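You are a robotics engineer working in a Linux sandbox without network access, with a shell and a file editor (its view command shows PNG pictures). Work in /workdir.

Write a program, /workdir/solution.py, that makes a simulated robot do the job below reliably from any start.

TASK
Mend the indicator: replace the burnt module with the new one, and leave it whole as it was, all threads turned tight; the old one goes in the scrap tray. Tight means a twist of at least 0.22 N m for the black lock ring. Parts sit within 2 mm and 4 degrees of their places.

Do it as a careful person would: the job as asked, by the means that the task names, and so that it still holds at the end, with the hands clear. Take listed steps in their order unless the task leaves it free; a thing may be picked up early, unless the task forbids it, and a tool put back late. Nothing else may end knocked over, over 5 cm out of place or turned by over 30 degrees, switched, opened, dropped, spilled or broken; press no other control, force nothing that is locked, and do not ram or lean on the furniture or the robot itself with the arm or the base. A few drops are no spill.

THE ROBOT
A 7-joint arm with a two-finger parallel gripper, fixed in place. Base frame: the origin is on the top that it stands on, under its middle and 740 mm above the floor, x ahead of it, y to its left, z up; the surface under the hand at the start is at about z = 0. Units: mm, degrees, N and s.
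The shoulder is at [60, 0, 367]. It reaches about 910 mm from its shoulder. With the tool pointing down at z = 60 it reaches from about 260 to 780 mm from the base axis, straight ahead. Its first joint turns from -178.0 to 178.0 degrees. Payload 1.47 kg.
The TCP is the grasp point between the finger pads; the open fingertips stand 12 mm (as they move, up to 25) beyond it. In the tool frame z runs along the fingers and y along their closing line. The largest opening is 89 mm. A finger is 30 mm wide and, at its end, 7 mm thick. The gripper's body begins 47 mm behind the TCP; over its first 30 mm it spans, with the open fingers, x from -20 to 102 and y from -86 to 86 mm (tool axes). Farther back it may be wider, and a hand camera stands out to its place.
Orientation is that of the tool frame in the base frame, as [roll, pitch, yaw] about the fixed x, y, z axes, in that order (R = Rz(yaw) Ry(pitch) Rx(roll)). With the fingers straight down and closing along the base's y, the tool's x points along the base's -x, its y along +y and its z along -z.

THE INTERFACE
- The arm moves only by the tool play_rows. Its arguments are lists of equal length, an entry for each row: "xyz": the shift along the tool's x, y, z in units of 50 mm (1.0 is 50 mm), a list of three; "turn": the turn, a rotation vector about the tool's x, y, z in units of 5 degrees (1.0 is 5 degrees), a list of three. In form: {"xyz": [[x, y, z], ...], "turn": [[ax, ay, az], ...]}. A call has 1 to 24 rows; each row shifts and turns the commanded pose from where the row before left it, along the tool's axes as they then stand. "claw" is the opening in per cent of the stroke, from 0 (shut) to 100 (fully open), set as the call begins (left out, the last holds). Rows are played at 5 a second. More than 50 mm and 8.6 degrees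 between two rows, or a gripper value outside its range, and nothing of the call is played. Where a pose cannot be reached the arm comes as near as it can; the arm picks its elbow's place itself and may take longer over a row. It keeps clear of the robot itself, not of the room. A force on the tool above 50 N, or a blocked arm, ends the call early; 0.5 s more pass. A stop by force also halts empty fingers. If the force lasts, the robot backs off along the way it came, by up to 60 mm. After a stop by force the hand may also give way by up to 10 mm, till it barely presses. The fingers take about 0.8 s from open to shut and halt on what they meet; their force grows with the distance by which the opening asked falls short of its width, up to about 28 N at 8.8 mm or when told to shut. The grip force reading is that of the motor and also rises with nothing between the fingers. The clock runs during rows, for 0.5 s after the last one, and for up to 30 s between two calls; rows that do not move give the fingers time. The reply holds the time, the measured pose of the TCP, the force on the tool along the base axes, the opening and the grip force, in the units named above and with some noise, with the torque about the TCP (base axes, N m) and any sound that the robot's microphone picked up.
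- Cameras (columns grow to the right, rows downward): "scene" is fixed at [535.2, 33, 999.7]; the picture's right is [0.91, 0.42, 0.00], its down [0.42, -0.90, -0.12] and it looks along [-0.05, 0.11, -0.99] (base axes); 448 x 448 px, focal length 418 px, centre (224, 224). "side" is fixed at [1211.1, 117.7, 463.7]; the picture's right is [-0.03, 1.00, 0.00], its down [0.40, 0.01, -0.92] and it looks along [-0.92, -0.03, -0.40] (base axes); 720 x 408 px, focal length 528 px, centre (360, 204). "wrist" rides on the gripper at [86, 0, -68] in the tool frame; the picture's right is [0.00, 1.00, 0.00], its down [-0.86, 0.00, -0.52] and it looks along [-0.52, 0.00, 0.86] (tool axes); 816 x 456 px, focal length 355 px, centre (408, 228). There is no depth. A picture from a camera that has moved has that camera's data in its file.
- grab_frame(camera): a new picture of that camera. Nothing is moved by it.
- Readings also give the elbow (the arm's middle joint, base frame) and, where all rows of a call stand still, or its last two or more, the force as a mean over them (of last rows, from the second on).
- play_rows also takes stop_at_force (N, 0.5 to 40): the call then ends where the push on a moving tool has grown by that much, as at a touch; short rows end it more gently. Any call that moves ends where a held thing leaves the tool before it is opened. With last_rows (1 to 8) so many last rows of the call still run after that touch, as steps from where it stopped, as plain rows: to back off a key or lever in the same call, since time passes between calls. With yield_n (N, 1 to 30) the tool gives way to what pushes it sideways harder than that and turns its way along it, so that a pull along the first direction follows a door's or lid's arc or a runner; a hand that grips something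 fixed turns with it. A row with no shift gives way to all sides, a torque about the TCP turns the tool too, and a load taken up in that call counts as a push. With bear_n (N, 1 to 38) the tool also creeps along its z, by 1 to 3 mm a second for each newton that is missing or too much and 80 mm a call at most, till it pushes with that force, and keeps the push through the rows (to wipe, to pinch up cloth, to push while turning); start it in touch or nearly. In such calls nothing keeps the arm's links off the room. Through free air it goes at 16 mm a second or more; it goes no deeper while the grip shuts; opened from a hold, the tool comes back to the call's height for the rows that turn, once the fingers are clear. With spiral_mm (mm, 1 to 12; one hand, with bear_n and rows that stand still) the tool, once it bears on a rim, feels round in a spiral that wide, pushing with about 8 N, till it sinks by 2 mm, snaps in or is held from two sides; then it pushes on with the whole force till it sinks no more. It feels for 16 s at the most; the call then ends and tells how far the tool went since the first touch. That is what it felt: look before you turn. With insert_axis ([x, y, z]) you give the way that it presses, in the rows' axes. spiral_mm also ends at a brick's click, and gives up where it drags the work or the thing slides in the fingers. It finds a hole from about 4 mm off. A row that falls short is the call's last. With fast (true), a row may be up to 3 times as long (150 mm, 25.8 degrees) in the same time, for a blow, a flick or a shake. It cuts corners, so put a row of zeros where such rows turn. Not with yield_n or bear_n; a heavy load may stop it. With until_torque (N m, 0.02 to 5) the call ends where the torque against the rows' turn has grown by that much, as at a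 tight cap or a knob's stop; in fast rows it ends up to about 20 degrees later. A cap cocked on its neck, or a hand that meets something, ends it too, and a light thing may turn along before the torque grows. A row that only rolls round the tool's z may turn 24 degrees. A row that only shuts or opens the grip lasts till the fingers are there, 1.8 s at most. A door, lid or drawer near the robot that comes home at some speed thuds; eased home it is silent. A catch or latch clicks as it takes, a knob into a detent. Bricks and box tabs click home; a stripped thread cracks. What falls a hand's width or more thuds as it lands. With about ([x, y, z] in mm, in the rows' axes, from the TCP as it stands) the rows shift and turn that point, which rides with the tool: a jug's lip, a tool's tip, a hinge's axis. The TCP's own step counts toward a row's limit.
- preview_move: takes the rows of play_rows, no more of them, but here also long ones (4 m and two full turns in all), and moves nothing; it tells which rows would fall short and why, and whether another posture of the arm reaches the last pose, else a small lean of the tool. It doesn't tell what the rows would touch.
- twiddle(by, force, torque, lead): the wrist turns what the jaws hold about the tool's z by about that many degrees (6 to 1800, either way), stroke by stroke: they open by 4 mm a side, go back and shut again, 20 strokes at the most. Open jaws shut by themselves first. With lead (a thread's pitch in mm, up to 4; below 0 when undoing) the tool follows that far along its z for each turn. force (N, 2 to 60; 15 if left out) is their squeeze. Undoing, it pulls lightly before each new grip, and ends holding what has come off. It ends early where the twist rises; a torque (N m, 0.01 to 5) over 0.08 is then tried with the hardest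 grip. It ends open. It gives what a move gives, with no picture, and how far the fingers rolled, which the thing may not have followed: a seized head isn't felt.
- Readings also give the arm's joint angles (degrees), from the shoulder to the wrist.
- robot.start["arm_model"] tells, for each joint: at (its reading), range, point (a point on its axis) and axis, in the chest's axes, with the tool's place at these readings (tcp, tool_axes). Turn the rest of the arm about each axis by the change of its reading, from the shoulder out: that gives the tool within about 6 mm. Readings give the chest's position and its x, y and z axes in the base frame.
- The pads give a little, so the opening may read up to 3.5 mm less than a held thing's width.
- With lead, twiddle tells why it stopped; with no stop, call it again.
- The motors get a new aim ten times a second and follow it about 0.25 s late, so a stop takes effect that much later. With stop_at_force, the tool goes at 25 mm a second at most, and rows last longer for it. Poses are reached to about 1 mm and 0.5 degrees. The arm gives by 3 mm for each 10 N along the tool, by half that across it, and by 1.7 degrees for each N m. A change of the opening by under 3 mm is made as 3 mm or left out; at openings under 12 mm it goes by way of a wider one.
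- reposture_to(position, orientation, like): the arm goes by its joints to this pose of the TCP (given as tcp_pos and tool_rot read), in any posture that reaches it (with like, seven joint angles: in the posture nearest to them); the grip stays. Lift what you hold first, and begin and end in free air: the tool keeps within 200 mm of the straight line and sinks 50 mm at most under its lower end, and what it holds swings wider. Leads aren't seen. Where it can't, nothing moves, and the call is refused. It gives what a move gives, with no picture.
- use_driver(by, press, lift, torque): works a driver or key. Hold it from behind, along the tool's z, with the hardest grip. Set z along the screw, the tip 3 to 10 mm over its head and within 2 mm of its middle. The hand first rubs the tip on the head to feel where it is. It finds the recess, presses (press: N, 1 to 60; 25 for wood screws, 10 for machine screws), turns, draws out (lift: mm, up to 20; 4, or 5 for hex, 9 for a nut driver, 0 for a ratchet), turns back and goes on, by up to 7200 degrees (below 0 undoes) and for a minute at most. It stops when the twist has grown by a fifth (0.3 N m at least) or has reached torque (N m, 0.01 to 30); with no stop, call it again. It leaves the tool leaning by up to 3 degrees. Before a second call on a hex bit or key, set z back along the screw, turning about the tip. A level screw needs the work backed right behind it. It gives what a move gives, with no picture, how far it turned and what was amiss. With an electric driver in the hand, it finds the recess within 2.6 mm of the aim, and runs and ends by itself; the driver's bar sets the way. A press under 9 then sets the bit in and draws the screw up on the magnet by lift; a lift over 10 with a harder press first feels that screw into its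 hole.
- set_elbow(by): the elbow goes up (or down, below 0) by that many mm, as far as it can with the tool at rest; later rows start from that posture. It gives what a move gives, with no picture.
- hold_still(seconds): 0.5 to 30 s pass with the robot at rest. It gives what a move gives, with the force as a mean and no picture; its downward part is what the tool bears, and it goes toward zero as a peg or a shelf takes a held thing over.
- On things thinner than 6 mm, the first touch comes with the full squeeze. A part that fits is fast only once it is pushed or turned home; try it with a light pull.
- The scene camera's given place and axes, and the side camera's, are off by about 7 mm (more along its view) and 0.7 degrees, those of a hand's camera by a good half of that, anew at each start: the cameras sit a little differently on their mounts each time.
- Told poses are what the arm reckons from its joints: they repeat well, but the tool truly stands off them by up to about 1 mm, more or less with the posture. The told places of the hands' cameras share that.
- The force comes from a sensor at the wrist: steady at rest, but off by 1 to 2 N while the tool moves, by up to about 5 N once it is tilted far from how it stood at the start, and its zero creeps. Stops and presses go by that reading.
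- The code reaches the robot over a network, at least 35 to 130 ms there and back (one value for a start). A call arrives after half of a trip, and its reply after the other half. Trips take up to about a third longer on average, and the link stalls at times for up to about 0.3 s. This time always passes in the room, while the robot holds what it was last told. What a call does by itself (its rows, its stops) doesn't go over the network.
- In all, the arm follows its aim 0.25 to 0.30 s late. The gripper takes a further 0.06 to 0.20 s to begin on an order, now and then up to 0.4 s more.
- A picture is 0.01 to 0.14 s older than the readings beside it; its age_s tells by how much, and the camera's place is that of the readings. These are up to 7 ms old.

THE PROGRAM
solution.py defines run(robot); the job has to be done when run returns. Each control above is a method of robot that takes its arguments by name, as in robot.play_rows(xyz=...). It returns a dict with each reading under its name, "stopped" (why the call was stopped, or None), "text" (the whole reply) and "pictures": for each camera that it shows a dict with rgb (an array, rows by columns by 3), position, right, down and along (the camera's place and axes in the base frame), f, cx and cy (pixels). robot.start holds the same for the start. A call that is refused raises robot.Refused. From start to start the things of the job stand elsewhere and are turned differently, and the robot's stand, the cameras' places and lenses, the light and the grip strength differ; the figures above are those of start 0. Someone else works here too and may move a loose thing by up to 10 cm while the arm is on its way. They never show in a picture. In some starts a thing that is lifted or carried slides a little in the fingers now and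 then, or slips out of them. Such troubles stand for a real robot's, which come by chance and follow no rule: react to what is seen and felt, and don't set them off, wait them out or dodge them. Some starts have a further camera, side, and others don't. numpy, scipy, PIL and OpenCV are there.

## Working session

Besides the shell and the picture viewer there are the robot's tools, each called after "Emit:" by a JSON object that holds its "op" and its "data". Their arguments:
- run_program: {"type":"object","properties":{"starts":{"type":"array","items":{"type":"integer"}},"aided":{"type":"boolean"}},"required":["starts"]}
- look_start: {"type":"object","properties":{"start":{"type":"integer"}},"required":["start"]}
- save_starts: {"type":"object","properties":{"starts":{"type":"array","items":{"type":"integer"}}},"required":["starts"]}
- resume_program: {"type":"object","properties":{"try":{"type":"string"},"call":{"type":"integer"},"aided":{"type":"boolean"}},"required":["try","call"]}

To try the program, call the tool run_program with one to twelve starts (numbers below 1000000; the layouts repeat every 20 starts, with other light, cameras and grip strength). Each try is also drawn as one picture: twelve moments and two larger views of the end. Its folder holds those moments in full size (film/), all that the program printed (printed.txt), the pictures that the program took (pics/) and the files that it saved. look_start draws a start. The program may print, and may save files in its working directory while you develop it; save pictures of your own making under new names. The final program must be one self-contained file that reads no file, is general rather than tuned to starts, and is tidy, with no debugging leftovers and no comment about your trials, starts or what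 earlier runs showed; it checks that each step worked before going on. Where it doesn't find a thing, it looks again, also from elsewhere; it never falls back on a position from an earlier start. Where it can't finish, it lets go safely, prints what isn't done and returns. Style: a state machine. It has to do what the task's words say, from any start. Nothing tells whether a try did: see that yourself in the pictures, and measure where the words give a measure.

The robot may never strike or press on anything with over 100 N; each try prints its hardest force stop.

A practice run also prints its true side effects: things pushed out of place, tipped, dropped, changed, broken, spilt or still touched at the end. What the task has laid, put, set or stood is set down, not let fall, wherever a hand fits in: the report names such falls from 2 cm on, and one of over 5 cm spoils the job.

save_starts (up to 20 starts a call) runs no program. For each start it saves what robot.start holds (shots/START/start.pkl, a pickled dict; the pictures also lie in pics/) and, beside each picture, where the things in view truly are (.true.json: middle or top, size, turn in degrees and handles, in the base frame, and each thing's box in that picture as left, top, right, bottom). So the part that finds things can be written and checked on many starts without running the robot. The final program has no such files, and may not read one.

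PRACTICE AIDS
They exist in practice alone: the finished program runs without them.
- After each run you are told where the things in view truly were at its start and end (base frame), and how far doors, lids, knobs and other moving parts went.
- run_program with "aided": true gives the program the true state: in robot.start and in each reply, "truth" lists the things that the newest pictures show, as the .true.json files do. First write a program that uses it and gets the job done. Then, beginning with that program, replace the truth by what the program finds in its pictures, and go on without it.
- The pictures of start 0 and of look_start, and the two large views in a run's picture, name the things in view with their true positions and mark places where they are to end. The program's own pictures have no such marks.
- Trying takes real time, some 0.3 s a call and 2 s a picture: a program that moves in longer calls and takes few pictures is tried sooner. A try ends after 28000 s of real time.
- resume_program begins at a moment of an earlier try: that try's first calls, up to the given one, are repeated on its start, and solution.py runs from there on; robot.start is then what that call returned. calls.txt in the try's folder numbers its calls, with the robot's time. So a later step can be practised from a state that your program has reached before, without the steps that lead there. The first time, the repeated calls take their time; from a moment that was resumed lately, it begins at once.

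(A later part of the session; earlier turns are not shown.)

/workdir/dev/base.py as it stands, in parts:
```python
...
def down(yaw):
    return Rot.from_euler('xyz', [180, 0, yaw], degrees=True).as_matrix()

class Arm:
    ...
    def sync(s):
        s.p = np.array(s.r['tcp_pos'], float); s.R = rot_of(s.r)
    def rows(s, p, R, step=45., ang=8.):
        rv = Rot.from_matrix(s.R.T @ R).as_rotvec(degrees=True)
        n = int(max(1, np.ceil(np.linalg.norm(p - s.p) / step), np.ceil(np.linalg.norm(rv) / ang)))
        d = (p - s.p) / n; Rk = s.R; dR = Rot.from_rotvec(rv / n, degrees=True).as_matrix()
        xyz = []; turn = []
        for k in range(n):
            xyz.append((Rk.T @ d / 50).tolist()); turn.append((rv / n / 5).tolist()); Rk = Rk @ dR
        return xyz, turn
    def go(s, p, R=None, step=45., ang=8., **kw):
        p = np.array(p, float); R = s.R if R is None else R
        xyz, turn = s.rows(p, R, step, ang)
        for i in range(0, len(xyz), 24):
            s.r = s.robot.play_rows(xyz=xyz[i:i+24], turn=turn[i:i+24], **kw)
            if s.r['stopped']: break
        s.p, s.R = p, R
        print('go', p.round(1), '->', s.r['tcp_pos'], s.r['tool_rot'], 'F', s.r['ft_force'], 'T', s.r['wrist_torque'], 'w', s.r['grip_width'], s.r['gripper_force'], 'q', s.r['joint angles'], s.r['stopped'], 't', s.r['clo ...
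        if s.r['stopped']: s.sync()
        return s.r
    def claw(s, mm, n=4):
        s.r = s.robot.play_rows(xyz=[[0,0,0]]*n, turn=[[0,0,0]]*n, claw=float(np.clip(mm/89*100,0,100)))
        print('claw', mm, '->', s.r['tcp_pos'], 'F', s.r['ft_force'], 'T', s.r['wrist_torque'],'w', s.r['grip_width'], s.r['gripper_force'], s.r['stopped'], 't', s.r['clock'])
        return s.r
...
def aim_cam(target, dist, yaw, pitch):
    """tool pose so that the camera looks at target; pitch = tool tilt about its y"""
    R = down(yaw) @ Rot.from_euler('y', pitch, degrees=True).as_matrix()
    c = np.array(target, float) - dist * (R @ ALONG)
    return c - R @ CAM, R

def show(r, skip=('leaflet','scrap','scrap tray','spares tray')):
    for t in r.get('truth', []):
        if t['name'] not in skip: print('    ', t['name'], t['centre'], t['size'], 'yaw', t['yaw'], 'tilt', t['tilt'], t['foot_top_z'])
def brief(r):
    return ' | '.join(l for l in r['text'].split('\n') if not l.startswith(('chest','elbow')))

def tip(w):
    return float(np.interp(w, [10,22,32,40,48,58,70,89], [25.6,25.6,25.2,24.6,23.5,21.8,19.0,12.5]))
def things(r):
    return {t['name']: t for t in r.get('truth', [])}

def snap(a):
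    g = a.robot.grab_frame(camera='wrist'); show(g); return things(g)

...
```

View /tmp/a.png

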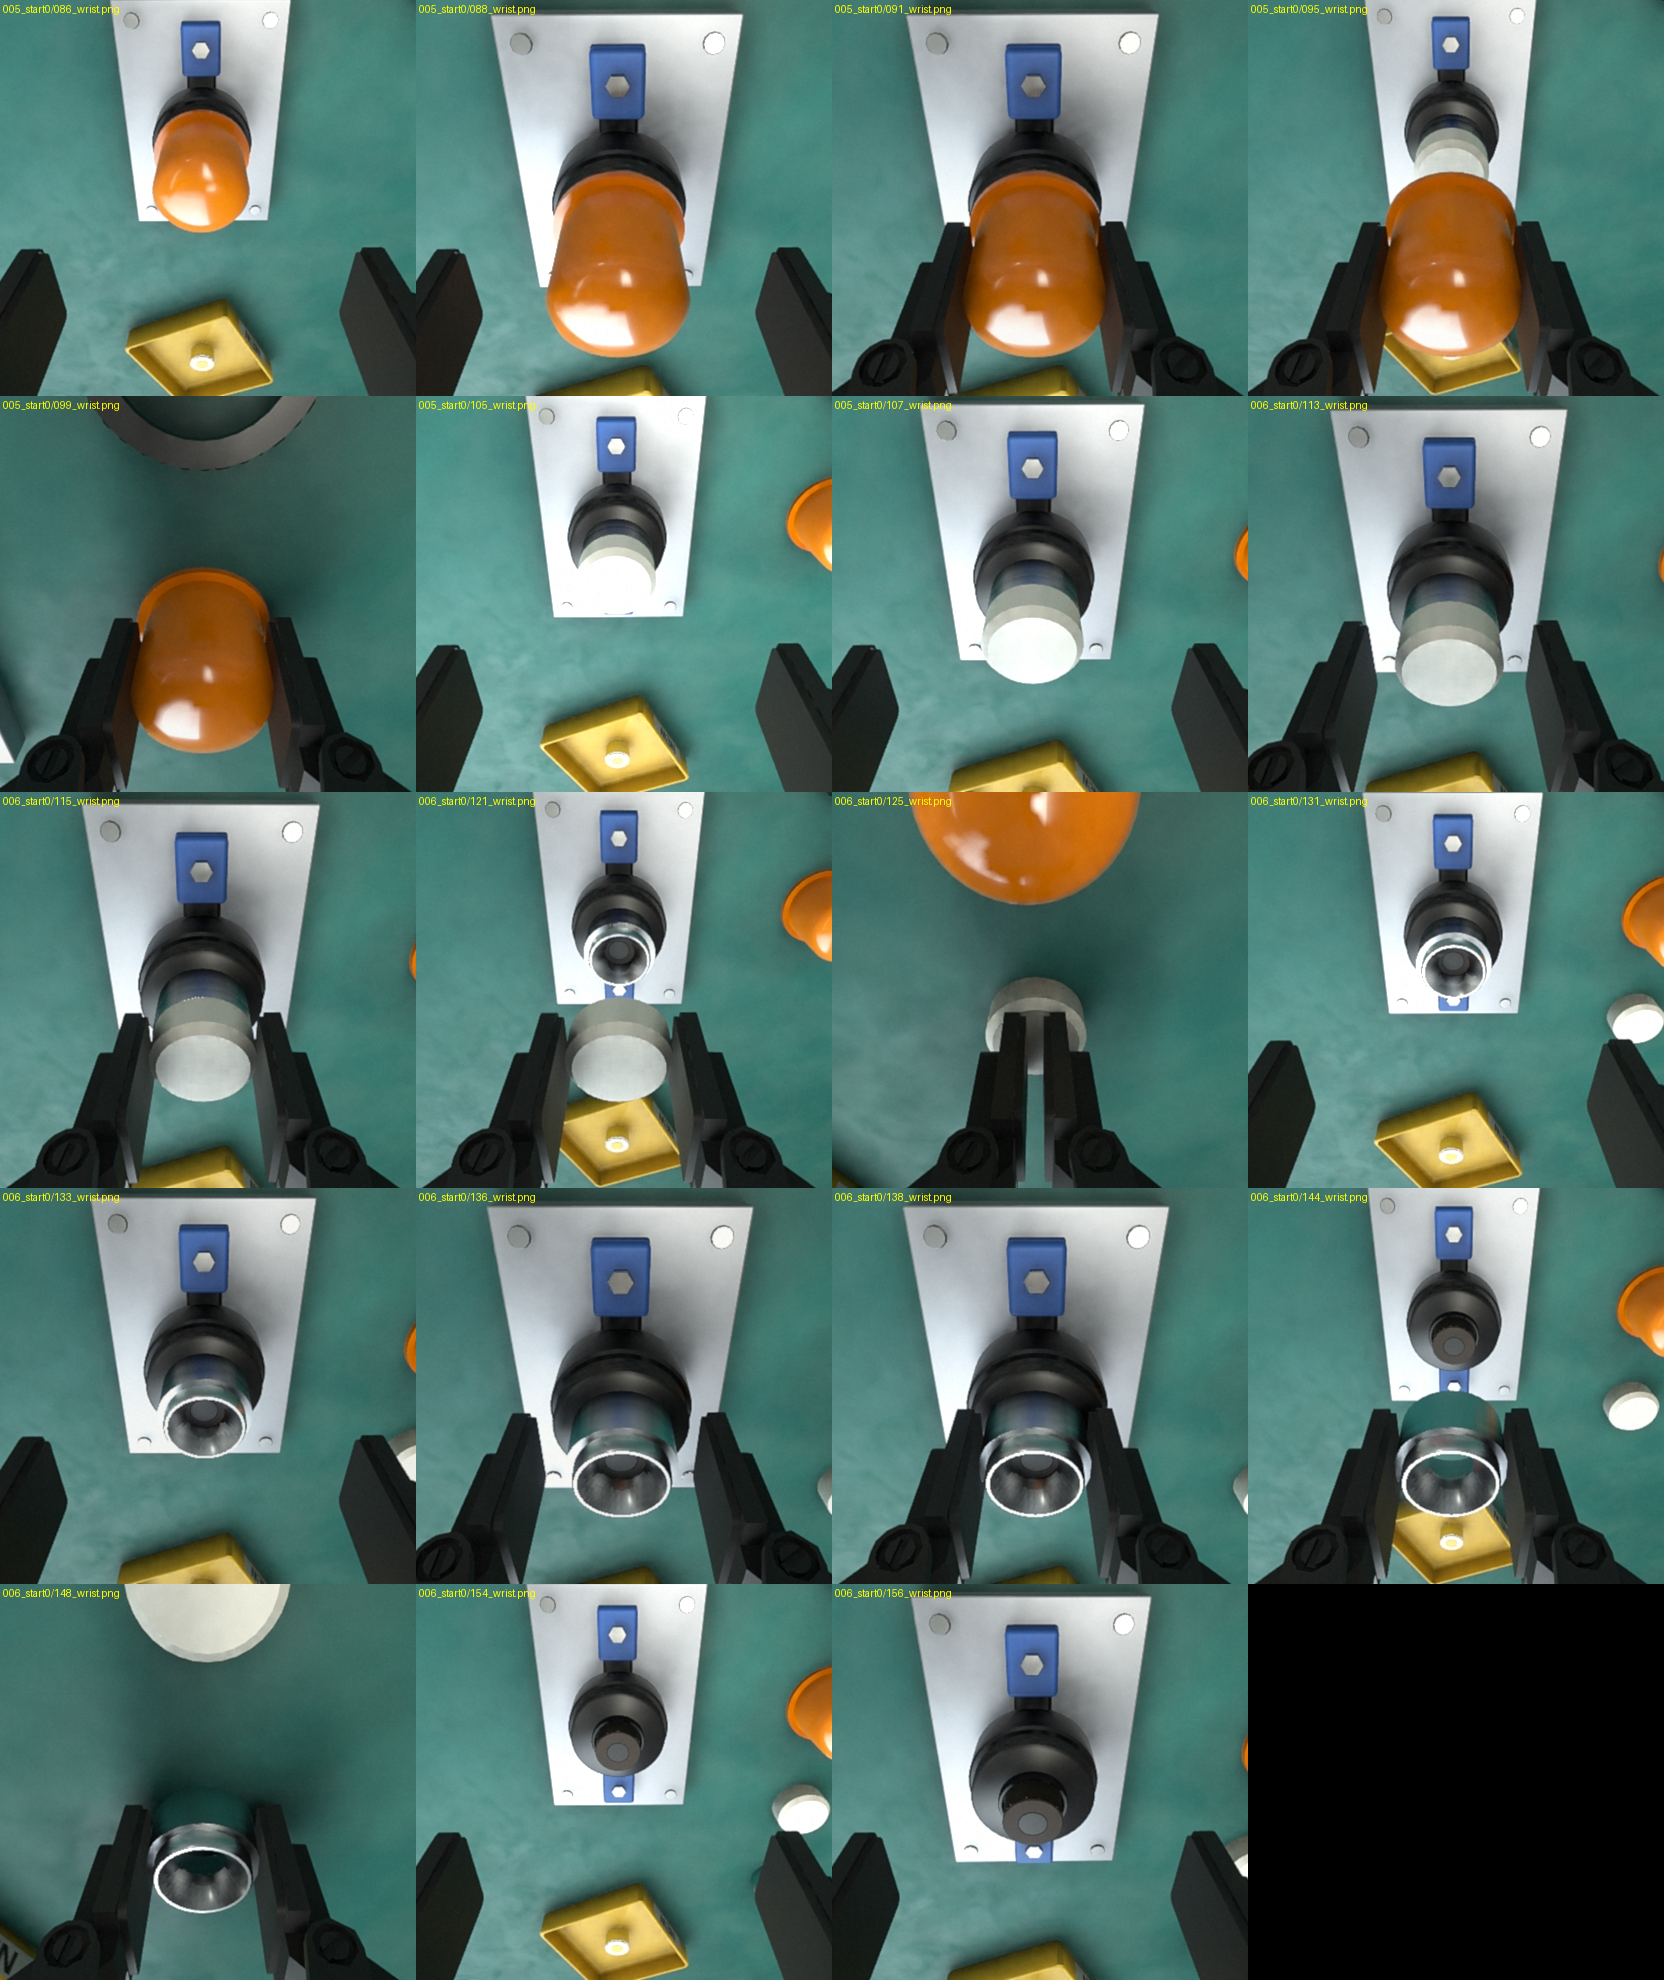

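```bash
cd /workdir; tail -1 runs/006_start0/calls.txt; python3 - <<'E'
s=open('/workdir/dev/base.py').read()
s=s.replace("""print('go', p.round(1), '->', s.r['tcp_pos'], s.r['tool_rot'], 'F', s.r['ft_force'], 'T', s.r['wrist_torque'], 'w', s.r['grip_width'], s.r['gripper_force'], 'q', s.r['joint angles'], s.r['stopped'], 't', s.r['clock'])""",
"""print('go', p.round(1), '->', s.r['tcp_pos'], 'F', s.r['ft_force'], 'w', s.r['grip_width'], (s.r['stopped'] or '')[:60], s.r.get('sound',''))""")
s=s.replace("""def snap(a):
    g = a.robot.grab_frame(camera='wrist'); show(g); return things(g)""","""def snap(a, *names):
    g = a.robot.grab_frame(camera='wrist'); T = things(g)
    for n, t in T.items():
        if any(k in n for k in names): print('    ', n, t['centre'], 'tilt', t['tilt'], t['foot_top_z'])
    return T""")
open('/workdir/dev/base.py','w').write(s)
E
cat dev/base.py > solution.py; cat >> solution.py <<'E'

def pick(a, xy, ztip, w, name):
    a.go((xy[0],xy[1],130), down(180), claw=(w+16)/.89)
    a.go((xy[0],xy[1],ztip+tip(w))); snap(a, name)
    a.claw(0,4); 
    a.go(a.p+[0,0,4], step=1); snap(a, name); a.go((xy[0],xy[1],130))
def put(a, xy, ztip, w, name, up=130):
    a.go((xy[0],xy[1],up), down(180)); snap(a, name)
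    z = ztip+tip(w)
    a.go((xy[0],xy[1],z+18), step=20); snap(a, name)
    a.go((xy[0],xy[1],z-3), step=2, stop_at_force=4); snap(a, name); print('expected z', z)
    a.sync(); a.claw(w+14, 2); a.go((xy[0],xy[1],130), down(180)); snap(a, name)

def run(robot):
    a = Arm(robot)
    C = (450, 70)
    pick(a, C, 50, 22, 'burnt')
    put(a, (260,-30), 10, 22, 'burnt')
    a.claw(89,1)
    a.go((450,70,120)); snap(a); a.go((450,70,75)); snap(a)
    p,R = aim_cam((450,70,44),130,180,-30); a.go(p+[0,0,0],R); snap(a)
    a.go((450,70,130), down(180))
    pick(a, (682,67), 10, 22, 'new')
    put(a, C, 50, 22, 'new')
    pick(a, (609,199), 6, 35, 'refl')
    put(a, C, 50, 35, 'refl')
    pick(a, (530,201), 4, 36, 'diff')
    put(a, C, 66, 36, 'diff')
    pick(a, (450,200), 14, 42, 'dome')
    put(a, C, 58, 42, 'dome', 145)
    pick(a, (359,200), 2, 58, 'ring')
    a.go((450,70,130)); snap(a,'ring')
    a.go((450,70,80), step=10, stop_at_force=4); snap(a,'ring')
    a.go((450,70,55), step=2, stop_at_force=4); snap(a,'ring')
E
```

```text
132 223.3 s grab_frame
```

Emit:
{"op": "resume_program", "data": {"try": "006_start0", "call": 132, "aided": true}}

```text
start 0: the program ran to its end; ended at 316 s after 101 calls; force stops 3, the hardest at 98 N; side effects: rw ring is still touched; picture: runs/007_start0/film.png
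truly, at the start (base frame, mm): new module middle [682.0, 67.0, 11.0], turned -154.0 degrees; amber dome middle [450.0, 70.0, 65.0], turned 180.0 degrees; black lock ring middle [450.0, 70.0, 43.0], turned 180.0 degrees; scrap top [230.0, -20.0, 4.0], turned 180.0 degrees; spares tray middle [682.0, 67.0, 10.0], turned -154.0 degrees; scrap tray middle [230.0, -20.0, 10.0], turned 180.0 degrees; leaflet middle [405.0, -258.0, 133.0], turned 172.0 degrees
truly, at the end (base frame, mm): new module middle [451.0, 67.0, 65.0], turned -154.0 degrees; reflector cup middle [260.0, -29.0, 16.0], turned -180.0 degrees; white diffuser middle [451.0, 71.0, 68.0], turned 180.0 degrees; amber dome middle [451.0, 71.0, 66.0], turned 180.0 degrees; black lock ring middle [451.0, 71.0, 70.0], turned 0.0 degrees; scrap top [230.0, -20.0, 4.0], turned 180.0 degrees; spares tray middle [682.0, 67.0, 10.0], turned -154.0 degrees; scrap tray middle [230.0, -20.0, 10.0], turned 180.0 degrees; leaflet middle [405.0, -258.0, 133.0], turned 172.0 degrees
0 [60.0, 76.0]
expected z 90.9
claw 50 -> [449.2, 69.7, 87.9] F [0.2, -0.1, 0.0] T [0.02, 0.04, -0.01] w 49.6 0.1 None t 285.9
go [450.  70. 130.] -> [450.7, 69.0, 129.6] F [0.1, -0.1, 0.1] w 49.6  
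     white diffuser [450.0, 70.0, 68.0] tilt 0 [60.0, 76.0]
go [450. 200. 130.] -> [451.0, 199.3, 129.9] F [0.3, -0.5, 0.2] w 57.6  
go [450.  200.   38.3] -> [450.3, 199.9, 37.7] F [-0.2, -0.4, -0.3] w 57.6  
     amber dome [450.0, 200.0, 21.0] tilt 0 [0.0, 43.0]
claw 0 -> [450.2, 199.8, 38.2] F [0.3, -0.3, 0.2] T [0.05, 0.04, -0.01] w 41.9 27.1 None t 291.6
go [450.  200.   42.3] -> [450.1, 199.7, 42.6] F [0.2, -0.1, 0.0] w 41.9  
     amber dome [449.0, 200.0, 26.0] tilt 0 [4.0, 47.0]
go [450. 200. 130.] -> [449.5, 199.1, 130.5] F [0.2, -0.2, -0.2] w 41.9  
go [450.  70. 145.] -> [450.0, 69.3, 145.1] F [0.2, -0.7, -0.1] w 41.9  
     amber dome [450.0, 70.0, 129.0] tilt 0 [107.0, 150.0]
go [450.   70.  100.3] -> [450.6, 70.2, 99.8] F [0.2, -0.4, -0.1] w 41.9  
     amber dome [450.0, 71.0, 83.0] tilt 0 [62.0, 105.0]
go [450.   70.   79.3] -> [451.0, 69.8, 82.1] F [0.3, -0.3, 0.2] w 41.9 stopped in row 11: the force on the tool changed by as much  
     amber dome [450.0, 70.0, 65.0] tilt 0 [44.0, 87.0]
expected z 82.325
claw 56 -> [451.0, 69.9, 82.1] F [0.2, -0.3, 0.0] T [0.05, 0.03, -0.01] w 56.0 0.1 None t 301.1
go [450.  70. 130.] -> [448.4, 70.1, 129.6] F [0.0, -0.3, 0.3] w 56.0  
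     amber dome [450.0, 70.0, 65.0] tilt 0 [44.0, 87.0]
go [359. 200. 130.] -> [358.1, 200.0, 129.6] F [0.3, -0.2, 0.1] w 73.9  
go [359.  200.   23.8] -> [358.5, 199.4, 23.2] F [0.0, -0.3, 0.4] w 73.9  
     black lock ring [359.0, 200.0, 8.0] tilt 0 [0.0, 16.0]
claw 0 -> [358.2, 199.7, 23.2] F [0.2, -0.5, 0.3] T [0.06, 0.03, -0.01] w 57.9 27.5 None t 306.7
go [359.  200.   27.8] -> [358.2, 200.2, 27.5] F [0.1, -0.2, -0.2] w 57.9  
     black lock ring [359.0, 200.0, 12.0] tilt 0 [4.0, 20.0]
go [359. 200. 130.] -> [357.9, 199.3, 129.8] F [0.3, -0.5, -0.1] w 57.9  
go [450.  70. 130.] -> [449.5, 70.6, 129.7] F [0.3, -0.4, -0.2] w 57.9  
     black lock ring [450.0, 71.0, 114.0] tilt 0 [106.0, 123.0]
go [450.  70.  80.] -> [448.5, 70.5, 86.7] F [0.0, -0.3, -0.2] w 57.9 stopped in row 5: the force on the tool changed by as much a 
     black lock ring [449.0, 71.0, 71.0] tilt 5 [61.0, 82.0]
go [450.  70.  55.] -> [450.3, 70.9, 85.4] F [0.5, 0.0, 0.9] w 57.9 stopped in row 3: the force on the tool changed by as much a 
     black lock ring [451.0, 71.0, 70.0] tilt 5 [60.0, 81.0]
```

```bash
cd /workdir; cat runs/007_start0/printed.txt | grep -v "^claw" | cut -c1-150 | head -90
```

```text
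go [450.  70. 130.] -> [450.5, 70.2, 130.4] F [0.0, 0.4, 0.2] w 38.4  
go [450.   70.   75.6] -> [450.7, 69.6, 75.3] F [0.1, -0.2, 0.4] w 38.4  
     burnt module [450.0, 70.0, 51.0] tilt 0 [44.0, 58.0]
go [450.   70.   79.6] -> [450.5, 69.9, 79.5] F [0.2, 0.1, -0.2] w 35.2  
     burnt module [450.0, 70.0, 51.0] tilt 0 [44.0, 58.0]
go [450.  70. 130.] -> [450.5, 69.5, 130.2] F [0.0, -0.1, 0.0] w 35.2  
go [260. -30. 130.] -> [259.9, -29.7, 130.6] F [0.2, -0.4, -0.2] w 35.2  
go [260.  -30.   53.6] -> [260.1, -29.8, 54.0] F [0.3, -0.3, -0.1] w 35.2  
go [260.  -30.   32.6] -> [260.2, -30.0, 36.1] F [0.0, -0.3, 0.1] w 35.2 stopped in row 11: the force on the tool changed by as much  
expected z 35.6
go [260. -30. 130.] -> [259.5, -29.9, 129.7] F [0.1, -0.4, 0.1] w 35.5  
go [450.  70. 120.] -> [450.2, 70.2, 119.9] F [-0.1, 0.1, -0.1] w 88.8  
go [450.  70.  75.] -> [450.2, 69.7, 75.0] F [-0.2, -0.2, 0.0] w 88.8  
go [444.5  70.   90.6] -> [444.7, 70.0, 90.6] F [-0.9, 0.2, 0.3] w 88.8  
go [450.  70. 130.] -> [449.9, 70.7, 130.2] F [0.1, 0.1, 0.4] w 88.8  
go [682.  67. 130.] -> [682.1, 67.7, 129.2] F [0.4, 0.0, 0.0] w 37.6  
go [682.   67.   35.6] -> [682.5, 67.5, 35.4] F [0.3, -0.1, 0.3] w 37.6  
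     new module [682.0, 67.0, 11.0] tilt 0 [4.0, 18.0]
go [682.   67.   39.6] -> [682.5, 66.7, 39.2] F [0.0, 0.0, 0.0] w 22.1  
     new module [682.0, 67.0, 15.0] tilt 0 [8.0, 22.0]
go [682.  67. 130.] -> [681.7, 66.9, 129.4] F [0.0, -0.2, -0.5] w 22.1  
go [450.  70. 130.] -> [449.5, 70.1, 129.7] F [0.3, -0.5, -0.2] w 22.1  
     new module [450.0, 70.0, 106.0] tilt 0 [99.0, 113.0]
go [450.   70.   93.6] -> [450.2, 70.1, 92.6] F [0.3, 0.1, 0.1] w 22.1  
     new module [450.0, 70.0, 69.0] tilt 0 [62.0, 76.0]
go [450.   70.   72.6] -> [450.3, 70.6, 88.5] F [0.3, -0.1, 0.4] w 22.1 stopped in row 5: the force on the tool changed by as much a 
     new module [451.0, 71.0, 65.0] tilt 0 [58.0, 72.0]
expected z 75.6
go [450.  70. 130.] -> [449.7, 69.4, 130.0] F [0.3, -0.3, 0.5] w 35.5  
     new module [450.0, 71.0, 65.0] tilt 0 [58.0, 72.0]
go [609. 199. 130.] -> [608.0, 198.4, 129.3] F [-0.1, 0.2, 0.0] w 50.4  
go [609. 199.  31.] -> [609.0, 198.5, 31.0] F [0.3, -0.1, 0.2] w 50.4  
     reflector cup [260.0, -29.0, 16.0] tilt 0 [4.0, 28.0]
go [609. 199.  35.] -> [608.8, 198.3, 35.9] F [0.3, -0.2, 0.0] w 0.0  
     reflector cup [260.0, -29.0, 16.0] tilt 0 [4.0, 28.0]
go [609. 199. 130.] -> [609.0, 197.3, 130.3] F [0.2, -0.2, 0.1] w 0.0  
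go [450.  70. 130.] -> [449.1, 69.7, 130.4] F [0.2, -0.4, -0.3] w 0.0  
     reflector cup [260.0, -29.0, 16.0] tilt 0 [4.0, 28.0]
go [450.  70.  93.] -> [450.0, 69.9, 96.6] F [-0.3, -1.7, 8.9] w 0.0  
     reflector cup [260.0, -29.0, 16.0] tilt 0 [4.0, 28.0]
go [450.  70.  72.] -> [450.0, 70.1, 96.7] F [-0.3, -0.6, 1.5] w 0.0 stopped in row 2: the force on the tool changed by as much a 
     reflector cup [260.0, -29.0, 16.0] tilt 0 [4.0, 28.0]
expected z 74.975
go [450.  70. 130.] -> [450.0, 69.5, 130.0] F [0.3, -0.2, 0.1] w 49.3  
     reflector cup [260.0, -29.0, 16.0] tilt 0 [4.0, 28.0]
go [530. 201. 130.] -> [530.3, 199.9, 129.3] F [0.3, -0.2, 0.2] w 52.5  
go [530.  201.   28.9] -> [530.2, 200.3, 27.9] F [0.4, -0.4, 0.7] w 52.5  
     white diffuser [530.0, 199.0, 8.0] tilt 0 [0.0, 16.0]
go [530.  201.   32.9] -> [529.5, 200.3, 32.5] F [0.0, -0.3, 0.2] w 35.5  
     white diffuser [530.0, 200.0, 12.0] tilt 0 [4.0, 20.0]
go [530. 201. 130.] -> [530.0, 200.6, 129.5] F [0.1, -0.3, 0.0] w 35.5  
go [450.  70. 130.] -> [449.9, 69.3, 130.2] F [0.2, 0.0, -0.2] w 35.5  
     white diffuser [450.0, 70.0, 110.0] tilt 0 [102.0, 118.0]
go [450.   70.  108.9] -> [450.0, 69.4, 108.4] F [0.0, -0.4, 0.0] w 35.5  
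     white diffuser [450.0, 70.0, 88.0] tilt 0 [81.0, 96.0]
go [450.   70.   87.9] -> [449.2, 69.7, 87.9] F [0.2, -0.1, 0.0] w 35.5  
     white diffuser [450.0, 70.0, 68.0] tilt 0 [60.0, 76.0]
expected z 90.9
go [450.  70. 130.] -> [450.7, 69.0, 129.6] F [0.1, -0.1, 0.1] w 49.6  
     white diffuser [450.0, 70.0, 68.0] tilt 0 [60.0, 76.0]
go [450. 200. 130.] -> [451.0, 199.3, 129.9] F [0.3, -0.5, 0.2] w 57.6  
go [450.  200.   38.3] -> [450.3, 199.9, 37.7] F [-0.2, -0.4, -0.3] w 57.6  
     amber dome [450.0, 200.0, 21.0] tilt 0 [0.0, 43.0]
go [450.  200.   42.3] -> [450.1, 199.7, 42.6] F [0.2, -0.1, 0.0] w 41.9  
     amber dome [449.0, 200.0, 26.0] tilt 0 [4.0, 47.0]
go [450. 200. 130.] -> [449.5, 199.1, 130.5] F [0.2, -0.2, -0.2] w 41.9  
go [450.  70. 145.] -> [450.0, 69.3, 145.1] F [0.2, -0.7, -0.1] w 41.9  
     amber dome [450.0, 70.0, 129.0] tilt 0 [107.0, 150.0]
go [450.   70.  100.3] -> [450.6, 70.2, 99.8] F [0.2, -0.4, -0.1] w 41.9  
     amber dome [450.0, 71.0, 83.0] tilt 0 [62.0, 105.0]
go [450.   70.   79.3] -> [451.0, 69.8, 82.1] F [0.3, -0.3, 0.2] w 41.9 stopped in row 11: the force on the tool changed by as much  
     amber dome [450.0, 70.0, 65.0] tilt 0 [44.0, 87.0]
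expected z 82.325
go [450.  70. 130.] -> [448.4, 70.1, 129.6] F [0.0, -0.3, 0.3] w 56.0  
     amber dome [450.0, 70.0, 65.0] tilt 0 [44.0, 87.0]
go [359. 200. 130.] -> [358.1, 200.0, 129.6] F [0.3, -0.2, 0.1] w 73.9  
go [359.  200.   23.8] -> [358.5, 199.4, 23.2] F [0.0, -0.3, 0.4] w 73.9  
     black lock ring [359.0, 200.0, 8.0] tilt 0 [0.0, 16.0]
go [359.  200.   27.8] -> [358.2, 200.2, 27.5] F [0.1, -0.2, -0.2] w 57.9  
     black lock ring [359.0, 200.0, 12.0] tilt 0 [4.0, 20.0]
go [359. 200. 130.] -> [357.9, 199.3, 129.8] F [0.3, -0.5, -0.1] w 57.9  
go [450.  70. 130.] -> [449.5, 70.6, 129.7] F [0.3, -0.4, -0.2] w 57.9  
     black lock ring [450.0, 71.0, 114.0] tilt 0 [106.0, 123.0]
go [450.  70.  80.] -> [448.5, 70.5, 86.7] F [0.0, -0.3, -0.2] w 57.9 stopped in row 5: the force on the tool changed by as much a 
     black lock ring [449.0, 71.0, 71.0] tilt 5 [61.0, 82.0]
go [450.  70.  55.] -> [450.3, 70.9, 85.4] F [0.5, 0.0, 0.9] w 57.9 stopped in row 3: the force on the tool changed by as much a 
     black lock ring [451.0, 71.0, 70.0] tilt 5 [60.0, 81.0]
```

View /workdir/runs/007_start0/film.png

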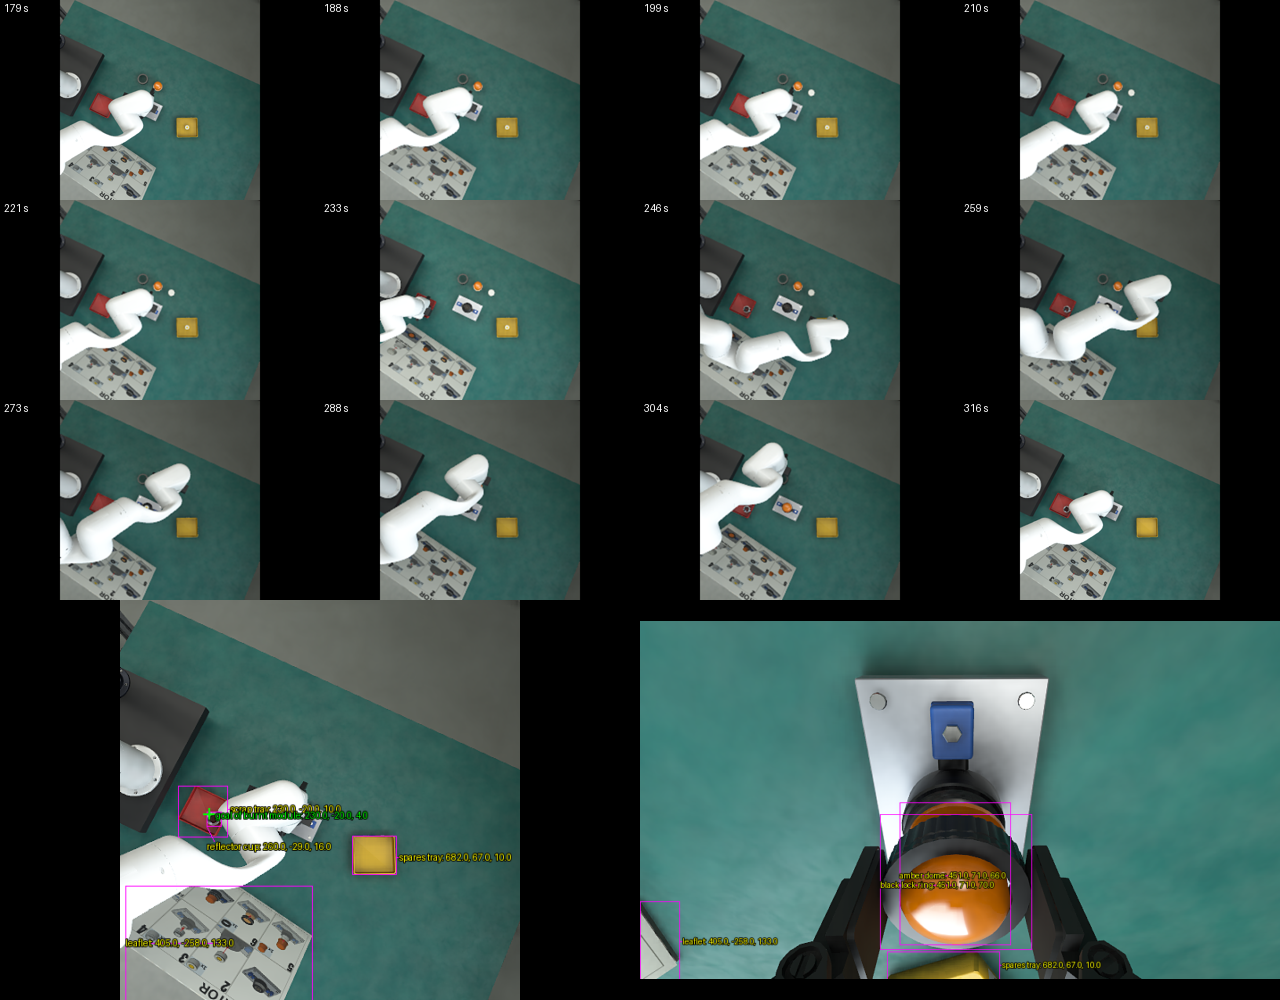

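```bash
cd /workdir; sed -n '96,108p;128,136p' runs/007_start0/calls.txt; grep -n -i "limit" runs/007_start0/printed.txt | cut -c1-200; cat > dev/kin.py <<'E'
import numpy as np, pickle
from scipy.spatial.transform import Rotation as Rot
d=pickle.load(open('/workdir/shots/0/start.pkl','rb')); m=d['arm_model']
def fk(q, m=m):
    R=np.eye(3); t=np.zeros(3); pts=[]; axs=[]
    for qi,a0,p,ax in zip(q,m['at'],m['point'],m['axis']):
        p=np.array(p); ax=np.array(ax); ax/=np.linalg.norm(ax)
        pts.append(R@p+t); axs.append(R@ax)
        Ri=Rot.from_rotvec(ax*(qi-a0),degrees=True).as_matrix()
        t=R@(p-Ri@p)+t; R=R@Ri
    return R@np.array(m['tcp'])+t+[0,0,367], R@np.array(m['tool_axes']).T, np.array(pts)+[0,0,367], np.array(axs)
if __name__=='__main__':
    p,R,pts,axs=fk([0]*7); np.set_printoptions(precision=2,suppress=True)
    print(p,R,pts,axs,sep='\n')
    for s in (1,2,9,16):
        e=pickle.load(open(f'/workdir/shots/{s}/start.pkl','rb')); print(fk(e['joint angles'])[0], e['tcp_pos'], e['arm_model']['range'][:2])
E
python3 dev/kin.py
```

```text
96 186.0 s play_rows
97 187.2 s play_rows
98 188.4 s play_rows
99 188.5 s grab_frame
100 189.9 s play_rows
101 191.1 s play_rows
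102 192.8 s play_rows
103 192.8 s grab_frame
104 194.7 s play_rows
105 196.0 s play_rows
106 197.2 s play_rows
107 198.6 s play_rows
108 198.7 s grab_frame
128 218.1 s play_rows
129 218.1 s grab_frame
130 219.2 s play_rows
131 219.2 s grab_frame
132 219.3 s grab_frame
133 221.1 s play_rows
134 222.1 s play_rows
135 222.2 s grab_frame
136 224.0 s play_rows
[ -40.96    0.06 1249.24]
[[-1.  0.  0.]
 [-0. -1.  0.]
 [ 0.  0.  1.]]
[[  60.      0.    367.  ]
 [  60.      0.    367.  ]
 [  60.1     0.02  660.02]
 [ 112.61   -0.07  659.98]
 [  35.04   -0.03 1002.44]
 [  35.04   -0.03 1002.44]
 [ -40.98    0.05 1099.43]]
[[ 0.  0.  1.]
 [ 0.  1.  0.]
 [ 0.  0.  1.]
 [-0.  1. -0.]
 [ 0.  0.  1.]
 [-0.  1. -0.]
 [ 0.  0.  1.]]
[  31.6  -465.04  319.31] [31.2, -464.6, 318.5] [[-175.0, 175.0], [-116.0, 118.0]]
[461.35 -38.16 288.75] [461.1, -38.6, 288.9] [[-175.0, 175.0], [-116.0, 118.0]]
[242.03 297.47 351.56] [241.9, 297.4, 351.5] [[-175.0, 175.0], [-116.0, 118.0]]
[460.25 -47.08 324.73] [460.4, -47.2, 324.8] [[-175.0, 175.0], [-116.0, 118.0]]
```

```bash
cd /workdir; cat > dev/geo.py <<'E'
import json, numpy as np, cv2
def load(path):
    c=json.load(open(path.replace('.png','.json')))
    c={k:(np.array(v) if isinstance(v,list) else v) for k,v in c.items()}
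    c['rgb']=cv2.cvtColor(cv2.imread(path),cv2.COLOR_BGR2RGB); return c
def proj(c,P):
    d=np.asarray(P,float)-c['position']; z=d@c['along']
    return np.stack([c['cx']+c['f']*(d@c['right'])/z, c['cy']+c['f']*(d@c['down'])/z],-1)
def ray(c,u,v):
    return c['along']+(u-c['cx'])/c['f']*c['right']+(v-c['cy'])/c['f']*c['down']
def onz(c,u,v,z):
    r=ray(c,u,v); return c['position']+r*(z-c['position'][2])/r[2]
E
python3 - <<'E'
import sys; sys.path.insert(0,'/workdir/dev')
from geo import *
out=[]
for s,cam in ((2,'side'),(9,'side'),(17,'side'),(19,'side'),(2,'scene'),(19,'scene'),(17,'scene'),(1,'scene')):
    c=load(f'/workdir/shots/{s}/pics/000_{cam}.png'); im=cv2.resize(c['rgb'],None,fx=1.5,fy=1.5,interpolation=cv2.INTER_CUBIC)
    for z,col in ((100,(0,255,0)),(70,(255,255,0))):
        P=proj(c,[[150,-150,z],[150,150,z],[-150,150,z],[-150,-150,z]])*1.5
        cv2.polylines(im,[P.astype(np.int32)],True,col,1)
    m=proj(c,[40,0,120])*1.5
    x=int(np.clip(m[0]-240,0,im.shape[1]-480)); y=int(np.clip(m[1]-190,0,im.shape[0]-380))
    out.append((255*(im[y:y+380,x:x+480]/255.)**.7).astype(np.uint8))
cv2.imwrite('/tmp/a.png',np.vstack([np.hstack(out[:4]),np.hstack(out[4:])])[...,::-1])
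E
```

```text
(no output)
```

View /tmp/a.png

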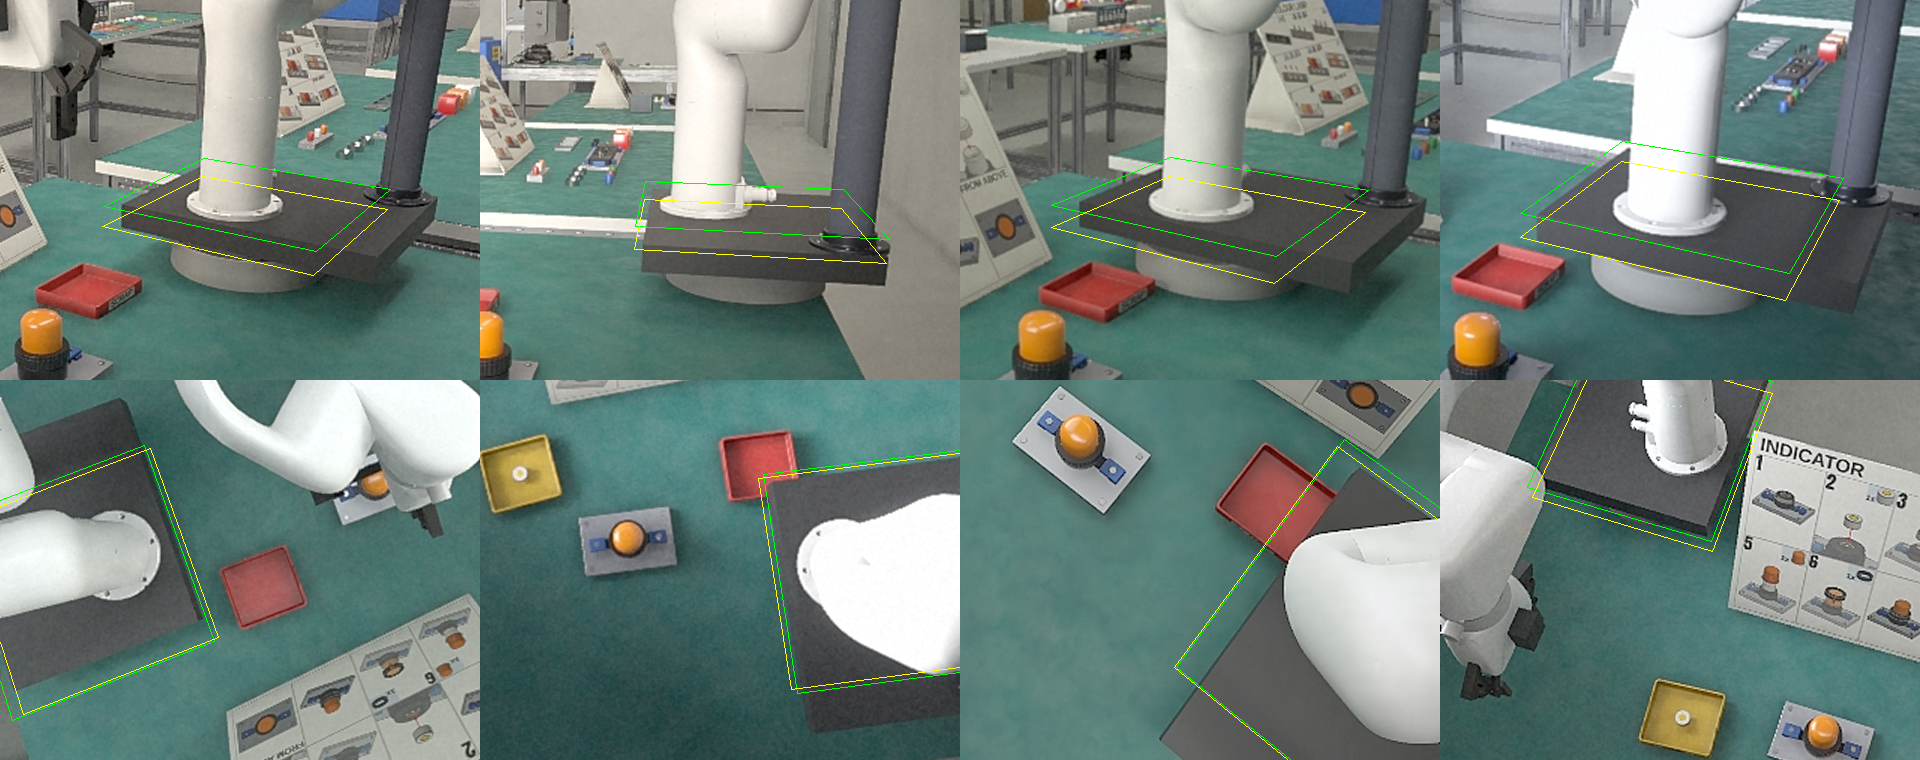

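```bash
cd /workdir; cat dev/base.py > solution.py; cat >> solution.py <<'E'

def prev(a, p, R, via=None):
    xyz, turn = [], []
    p0, R0 = a.p, a.R
    for q in ([via] if via is not None else []) + [p]:
        q = np.array(q, float)
        x, t = a.rows(q, R, 1e4, 1e4); xyz += x; turn += t; a.p, a.R = q, R
    a.p, a.R = p0, R0
    try:
        r = a.robot.preview_move(xyz=xyz, turn=turn)
        return {k: v for k, v in r.items() if k not in ('truth',)}
    except a.robot.Refused as e:
        return {'text': 'REFUSED '+str(e)}

def run(robot):
    a = Arm(robot)
    r = robot.reposture_to(position=[450, 100, 300], orientation=[180,0,90], like=[15,-10,0,120,0,60,-75]); print(brief(r)); a.r = r; a.sync()
    a.go((450,70,200), down(10)); print(a.r['joint angles'])
    print(prev(a, (450,70,120), down(10)))
    for P in ((205,-95,36),(180,-70,36),(150,-190,36),(250,-20,36),(782,29,36),(758,-45,36)):
        az = np.degrees(np.arctan2(P[1], P[0]-60))
        for tilt in (0,10,20,30):
            R = down(az) @ Rot.from_euler('y', -tilt if P[0]<400 else tilt, degrees=True).as_matrix()
            print(P, tilt, R[:,2].round(2), prev(a, P, R, np.array(P)+[0,0,130])['text'][:330].replace('\n',' | '))
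    tgt = np.array([450,70,150.])
    for k in range(4):
        a.go(tgt+[30,20,30], down(10)); a.go(tgt)
        for j in range(4):
            e = tgt-np.array(a.r['tcp_pos']); a.go(a.p+e); print('      ', a.r['tool_rot'])
        a.sync()
    a.go(tgt)
    for k in range(6):
        a.go(a.p-[0,0,3], step=1); print('      ', a.r['tool_rot'])
    for k in range(3):
        print(robot.hold_still(seconds=1)['tcp_pos'])
E
```

```text
(no output)
```

Emit:
{"op": "run_program", "data": {"starts": [0], "aided": true}}

```text
start 0: the program ran to its end; ended at 40 s after 61 calls; force stops 0; side effects: none; picture: runs/008_start0/film.png
truly, at the start (base frame, mm): new module middle [682.0, 67.0, 11.0], turned -154.0 degrees; amber dome middle [450.0, 70.0, 65.0], turned 180.0 degrees; black lock ring middle [450.0, 70.0, 43.0], turned 180.0 degrees; scrap top [230.0, -20.0, 4.0], turned 180.0 degrees; spares tray middle [682.0, 67.0, 10.0], turned -154.0 degrees; scrap tray middle [230.0, -20.0, 10.0], turned 180.0 degrees; leaflet middle [405.0, -258.0, 133.0], turned 172.0 degrees
truly, at the end (base frame, mm): new module middle [682.0, 67.0, 11.0], turned -154.0 degrees; amber dome middle [450.0, 70.0, 65.0], turned 180.0 degrees; black lock ring middle [450.0, 70.0, 43.0], turned 180.0 degrees; scrap top [230.0, -20.0, 4.0], turned 180.0 degrees; spares tray middle [682.0, 67.0, 10.0], turned -154.0 degrees; scrap tray middle [230.0, -20.0, 10.0], turned 180.0 degrees; leaflet middle [405.0, -258.0, 133.0], turned 172.0 degrees
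2, 10.2]
go [450.2  69.4 150.4] -> [449.3, 68.9, 150.6] F [0.0, -0.1, -0.1] w 88.8  
       [-179.9, 0.2, 10.2]
go [480.  90. 180.] -> [480.2, 90.3, 179.8] F [-0.2, 0.1, -0.1] w 88.8  
go [450.  70. 150.] -> [450.6, 70.5, 150.3] F [-0.2, 0.0, 0.0] w 88.8  
go [449.4  69.5 149.7] -> [449.2, 70.1, 149.0] F [0.1, 0.1, -0.1] w 88.8  
       [-179.9, 0.0, 9.7]
go [450.2  69.4 150.7] -> [450.5, 69.7, 149.8] F [0.0, -0.1, -0.2] w 88.8  
       [-179.9, 0.0, 9.7]
go [449.7  69.7 150.9] -> [450.4, 70.7, 150.8] F [0.0, 0.0, -0.3] w 88.8  
       [-179.9, 0.0, 9.7]
go [449.3  69.  150.1] -> [449.5, 69.2, 149.7] F [-0.1, -0.2, -0.3] w 88.8  
       [-179.9, 0.0, 9.7]
go [480.  90. 180.] -> [480.1, 90.5, 180.4] F [0.3, 0.2, 0.2] w 88.8  
go [450.  70. 150.] -> [450.4, 70.6, 150.4] F [-0.3, 0.2, 0.1] w 88.8  
go [449.6  69.4 149.6] -> [449.7, 70.3, 149.8] F [0.0, -0.2, 0.2] w 88.8  
       [-179.9, 0.1, 10.2]
go [449.9  69.1 149.8] -> [449.6, 70.3, 149.7] F [-0.1, -0.1, 0.1] w 88.8  
       [-179.9, 0.1, 10.2]
go [450.3  68.8 150.1] -> [450.3, 69.2, 149.9] F [-0.2, -0.3, 0.1] w 88.8  
       [-179.9, 0.1, 10.1]
go [450.   69.6 150.2] -> [450.0, 70.2, 149.9] F [-0.1, -0.1, 0.1] w 88.8  
       [-179.9, 0.1, 10.2]
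go [480.  90. 180.] -> [479.7, 90.1, 180.5] F [0.0, -0.2, -0.3] w 88.8  
go [450.  70. 150.] -> [450.4, 70.1, 150.5] F [0.1, -0.3, 0.1] w 88.8  
go [449.6  69.9 149.5] -> [449.2, 69.7, 150.2] F [0.1, -0.1, 0.1] w 88.8  
       [179.7, -0.1, 10.2]
go [450.4  70.2 149.3] -> [450.2, 70.5, 150.3] F [0.2, -0.3, 0.2] w 88.8  
       [179.7, -0.1, 10.2]
go [450.2  69.7 149. ] -> [450.1, 70.3, 149.1] F [-0.1, -0.4, -0.1] w 88.8  
       [179.7, 0.0, 10.2]
go [450.1  69.4 149.9] -> [450.8, 69.1, 150.1] F [0.1, -0.3, -0.2] w 88.8  
       [179.7, -0.1, 10.2]
go [450.  70. 150.] -> [449.3, 69.8, 150.1] F [0.1, -0.3, -0.3] w 88.8  
go [450.  70. 147.] -> [449.1, 70.7, 147.5] F [0.2, -0.2, -0.3] w 88.8  
       [179.7, 0.0, 10.2]
go [450.  70. 144.] -> [448.7, 70.6, 143.8] F [0.1, 0.1, -0.2] w 88.8  
       [179.7, 0.0, 10.2]
go [450.  70. 141.] -> [449.2, 70.6, 141.5] F [-0.1, 0.1, -0.1] w 88.8  
       [179.7, -0.1, 10.2]
go [450.  70. 138.] -> [448.9, 70.4, 137.9] F [0.0, -0.2, 0.0] w 88.8  
       [179.7, 0.0, 10.2]
go [450.  70. 135.] -> [449.0, 70.5, 135.4] F [0.1, -0.3, 0.1] w 88.8  
       [179.7, 0.0, 10.2]
go [450.  70. 132.] -> [449.3, 70.6, 131.9] F [0.0, -0.3, 0.1] w 88.8  
       [179.7, 0.0, 10.2]
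[449.3, 70.6, 132.1]
[449.3, 70.6, 132.1]
[449.3, 70.6, 132.1]
```

```bash
cd /workdir; head -30 runs/008_start0/printed.txt | cut -c1-420
```

```text
clock: 2.2 | tcp_pos: [450.1, 100.2, 299.6] | tool_rot: [179.8, 0.0, 89.9] | ft_force: [0.1, -0.1, 0.2] | wrist_torque: [0.01, 0.01, 0.0] | grip_width: 88.8 | gripper_force: 0.2 | joint angles: [21.8, -11.2, -7.1, 133.5, -1.6, 57.4, -74.2]
go [450.  70. 200.] -> [449.3, 69.5, 199.6] F [-0.1, -0.3, 0.1] w 88.8  
[14.5, -1.8, -4.4, 142.2, 0.0, 40.0, 0.0]
{'stopped': None, 'text': 'every row is in reach', 'every row is in reach': '', 'pictures': {}}
(205, -95, 36) 0 [-0. -0. -1.] would fall short: row 2 (row 2: the arm would meet the robot's body; short by 112.0 mm and 0.0 degrees; another posture of the arm reaches the last pose)
(205, -95, 36) 10 [-0.15  0.1  -0.98] every row is in reach
(205, -95, 36) 20 [-0.29  0.19 -0.94] every row is in reach
(205, -95, 36) 30 [-0.42  0.27 -0.87] every row is in reach
(180, -70, 36) 0 [-0. -0. -1.] would fall short: row 1, 2 (row 1: joint 2, 4 at its end (1 is at the shoulder); short by 31.0 mm and 4.0 degrees; no clear posture reaches the last pose from here; it does with the tool turned by [-13.0, 8.0, 0.0] degrees about the base axes)
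(180, -70, 36) 10 [-0.15  0.09 -0.98] every row is in reach
(180, -70, 36) 20 [-0.3   0.17 -0.94] would fall short: row 2 (row 2: the arm would meet the robot's body; short by 72.0 mm and 0.0 degrees; another posture of the arm reaches the last pose)
(180, -70, 36) 30 [-0.43  0.25 -0.87] would fall short: row 2 (row 2: the arm would meet the robot's body; short by 69.0 mm and 0.0 degrees; another posture of the arm reaches the last pose)
(150, -190, 36) 0 [-0. -0. -1.] every row is in reach
(150, -190, 36) 10 [-0.07  0.16 -0.98] every row is in reach
(150, -190, 36) 20 [-0.15  0.31 -0.94] every row is in reach
(150, -190, 36) 30 [-0.21  0.45 -0.87] every row is in reach
(250, -20, 36) 0 [-0. -0. -1.] every row is in reach
(250, -20, 36) 10 [-0.17  0.02 -0.98] every row is in reach
(250, -20, 36) 20 [-0.34  0.04 -0.94] every row is in reach
(250, -20, 36) 30 [-0.5   0.05 -0.87] every row is in reach
(782, 29, 36) 0 [ 0. -0. -1.] every row is in reach
(782, 29, 36) 10 [ 0.17  0.01 -0.98] every row is in reach
(782, 29, 36) 20 [ 0.34  0.01 -0.94] every row is in reach
(782, 29, 36) 30 [ 0.5   0.02 -0.87] every row is in reach
(758, -45, 36) 0 [-0. -0. -1.] every row is in reach
(758, -45, 36) 10 [ 0.17 -0.01 -0.98] every row is in reach
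(758, -45, 36) 20 [ 0.34 -0.02 -0.94] every row is in reach
(758, -45, 36) 30 [ 0.5  -0.03 -0.87] every row is in reach
go [480.  90. 180.] -> [480.2, 90.4, 180.1] F [0.3, -0.1, -0.1] w 88.8  
go [450.  70. 150.] -> [449.7, 70.5, 149.7] F [-0.1, -0.3, -0.2] w 88.8  
```

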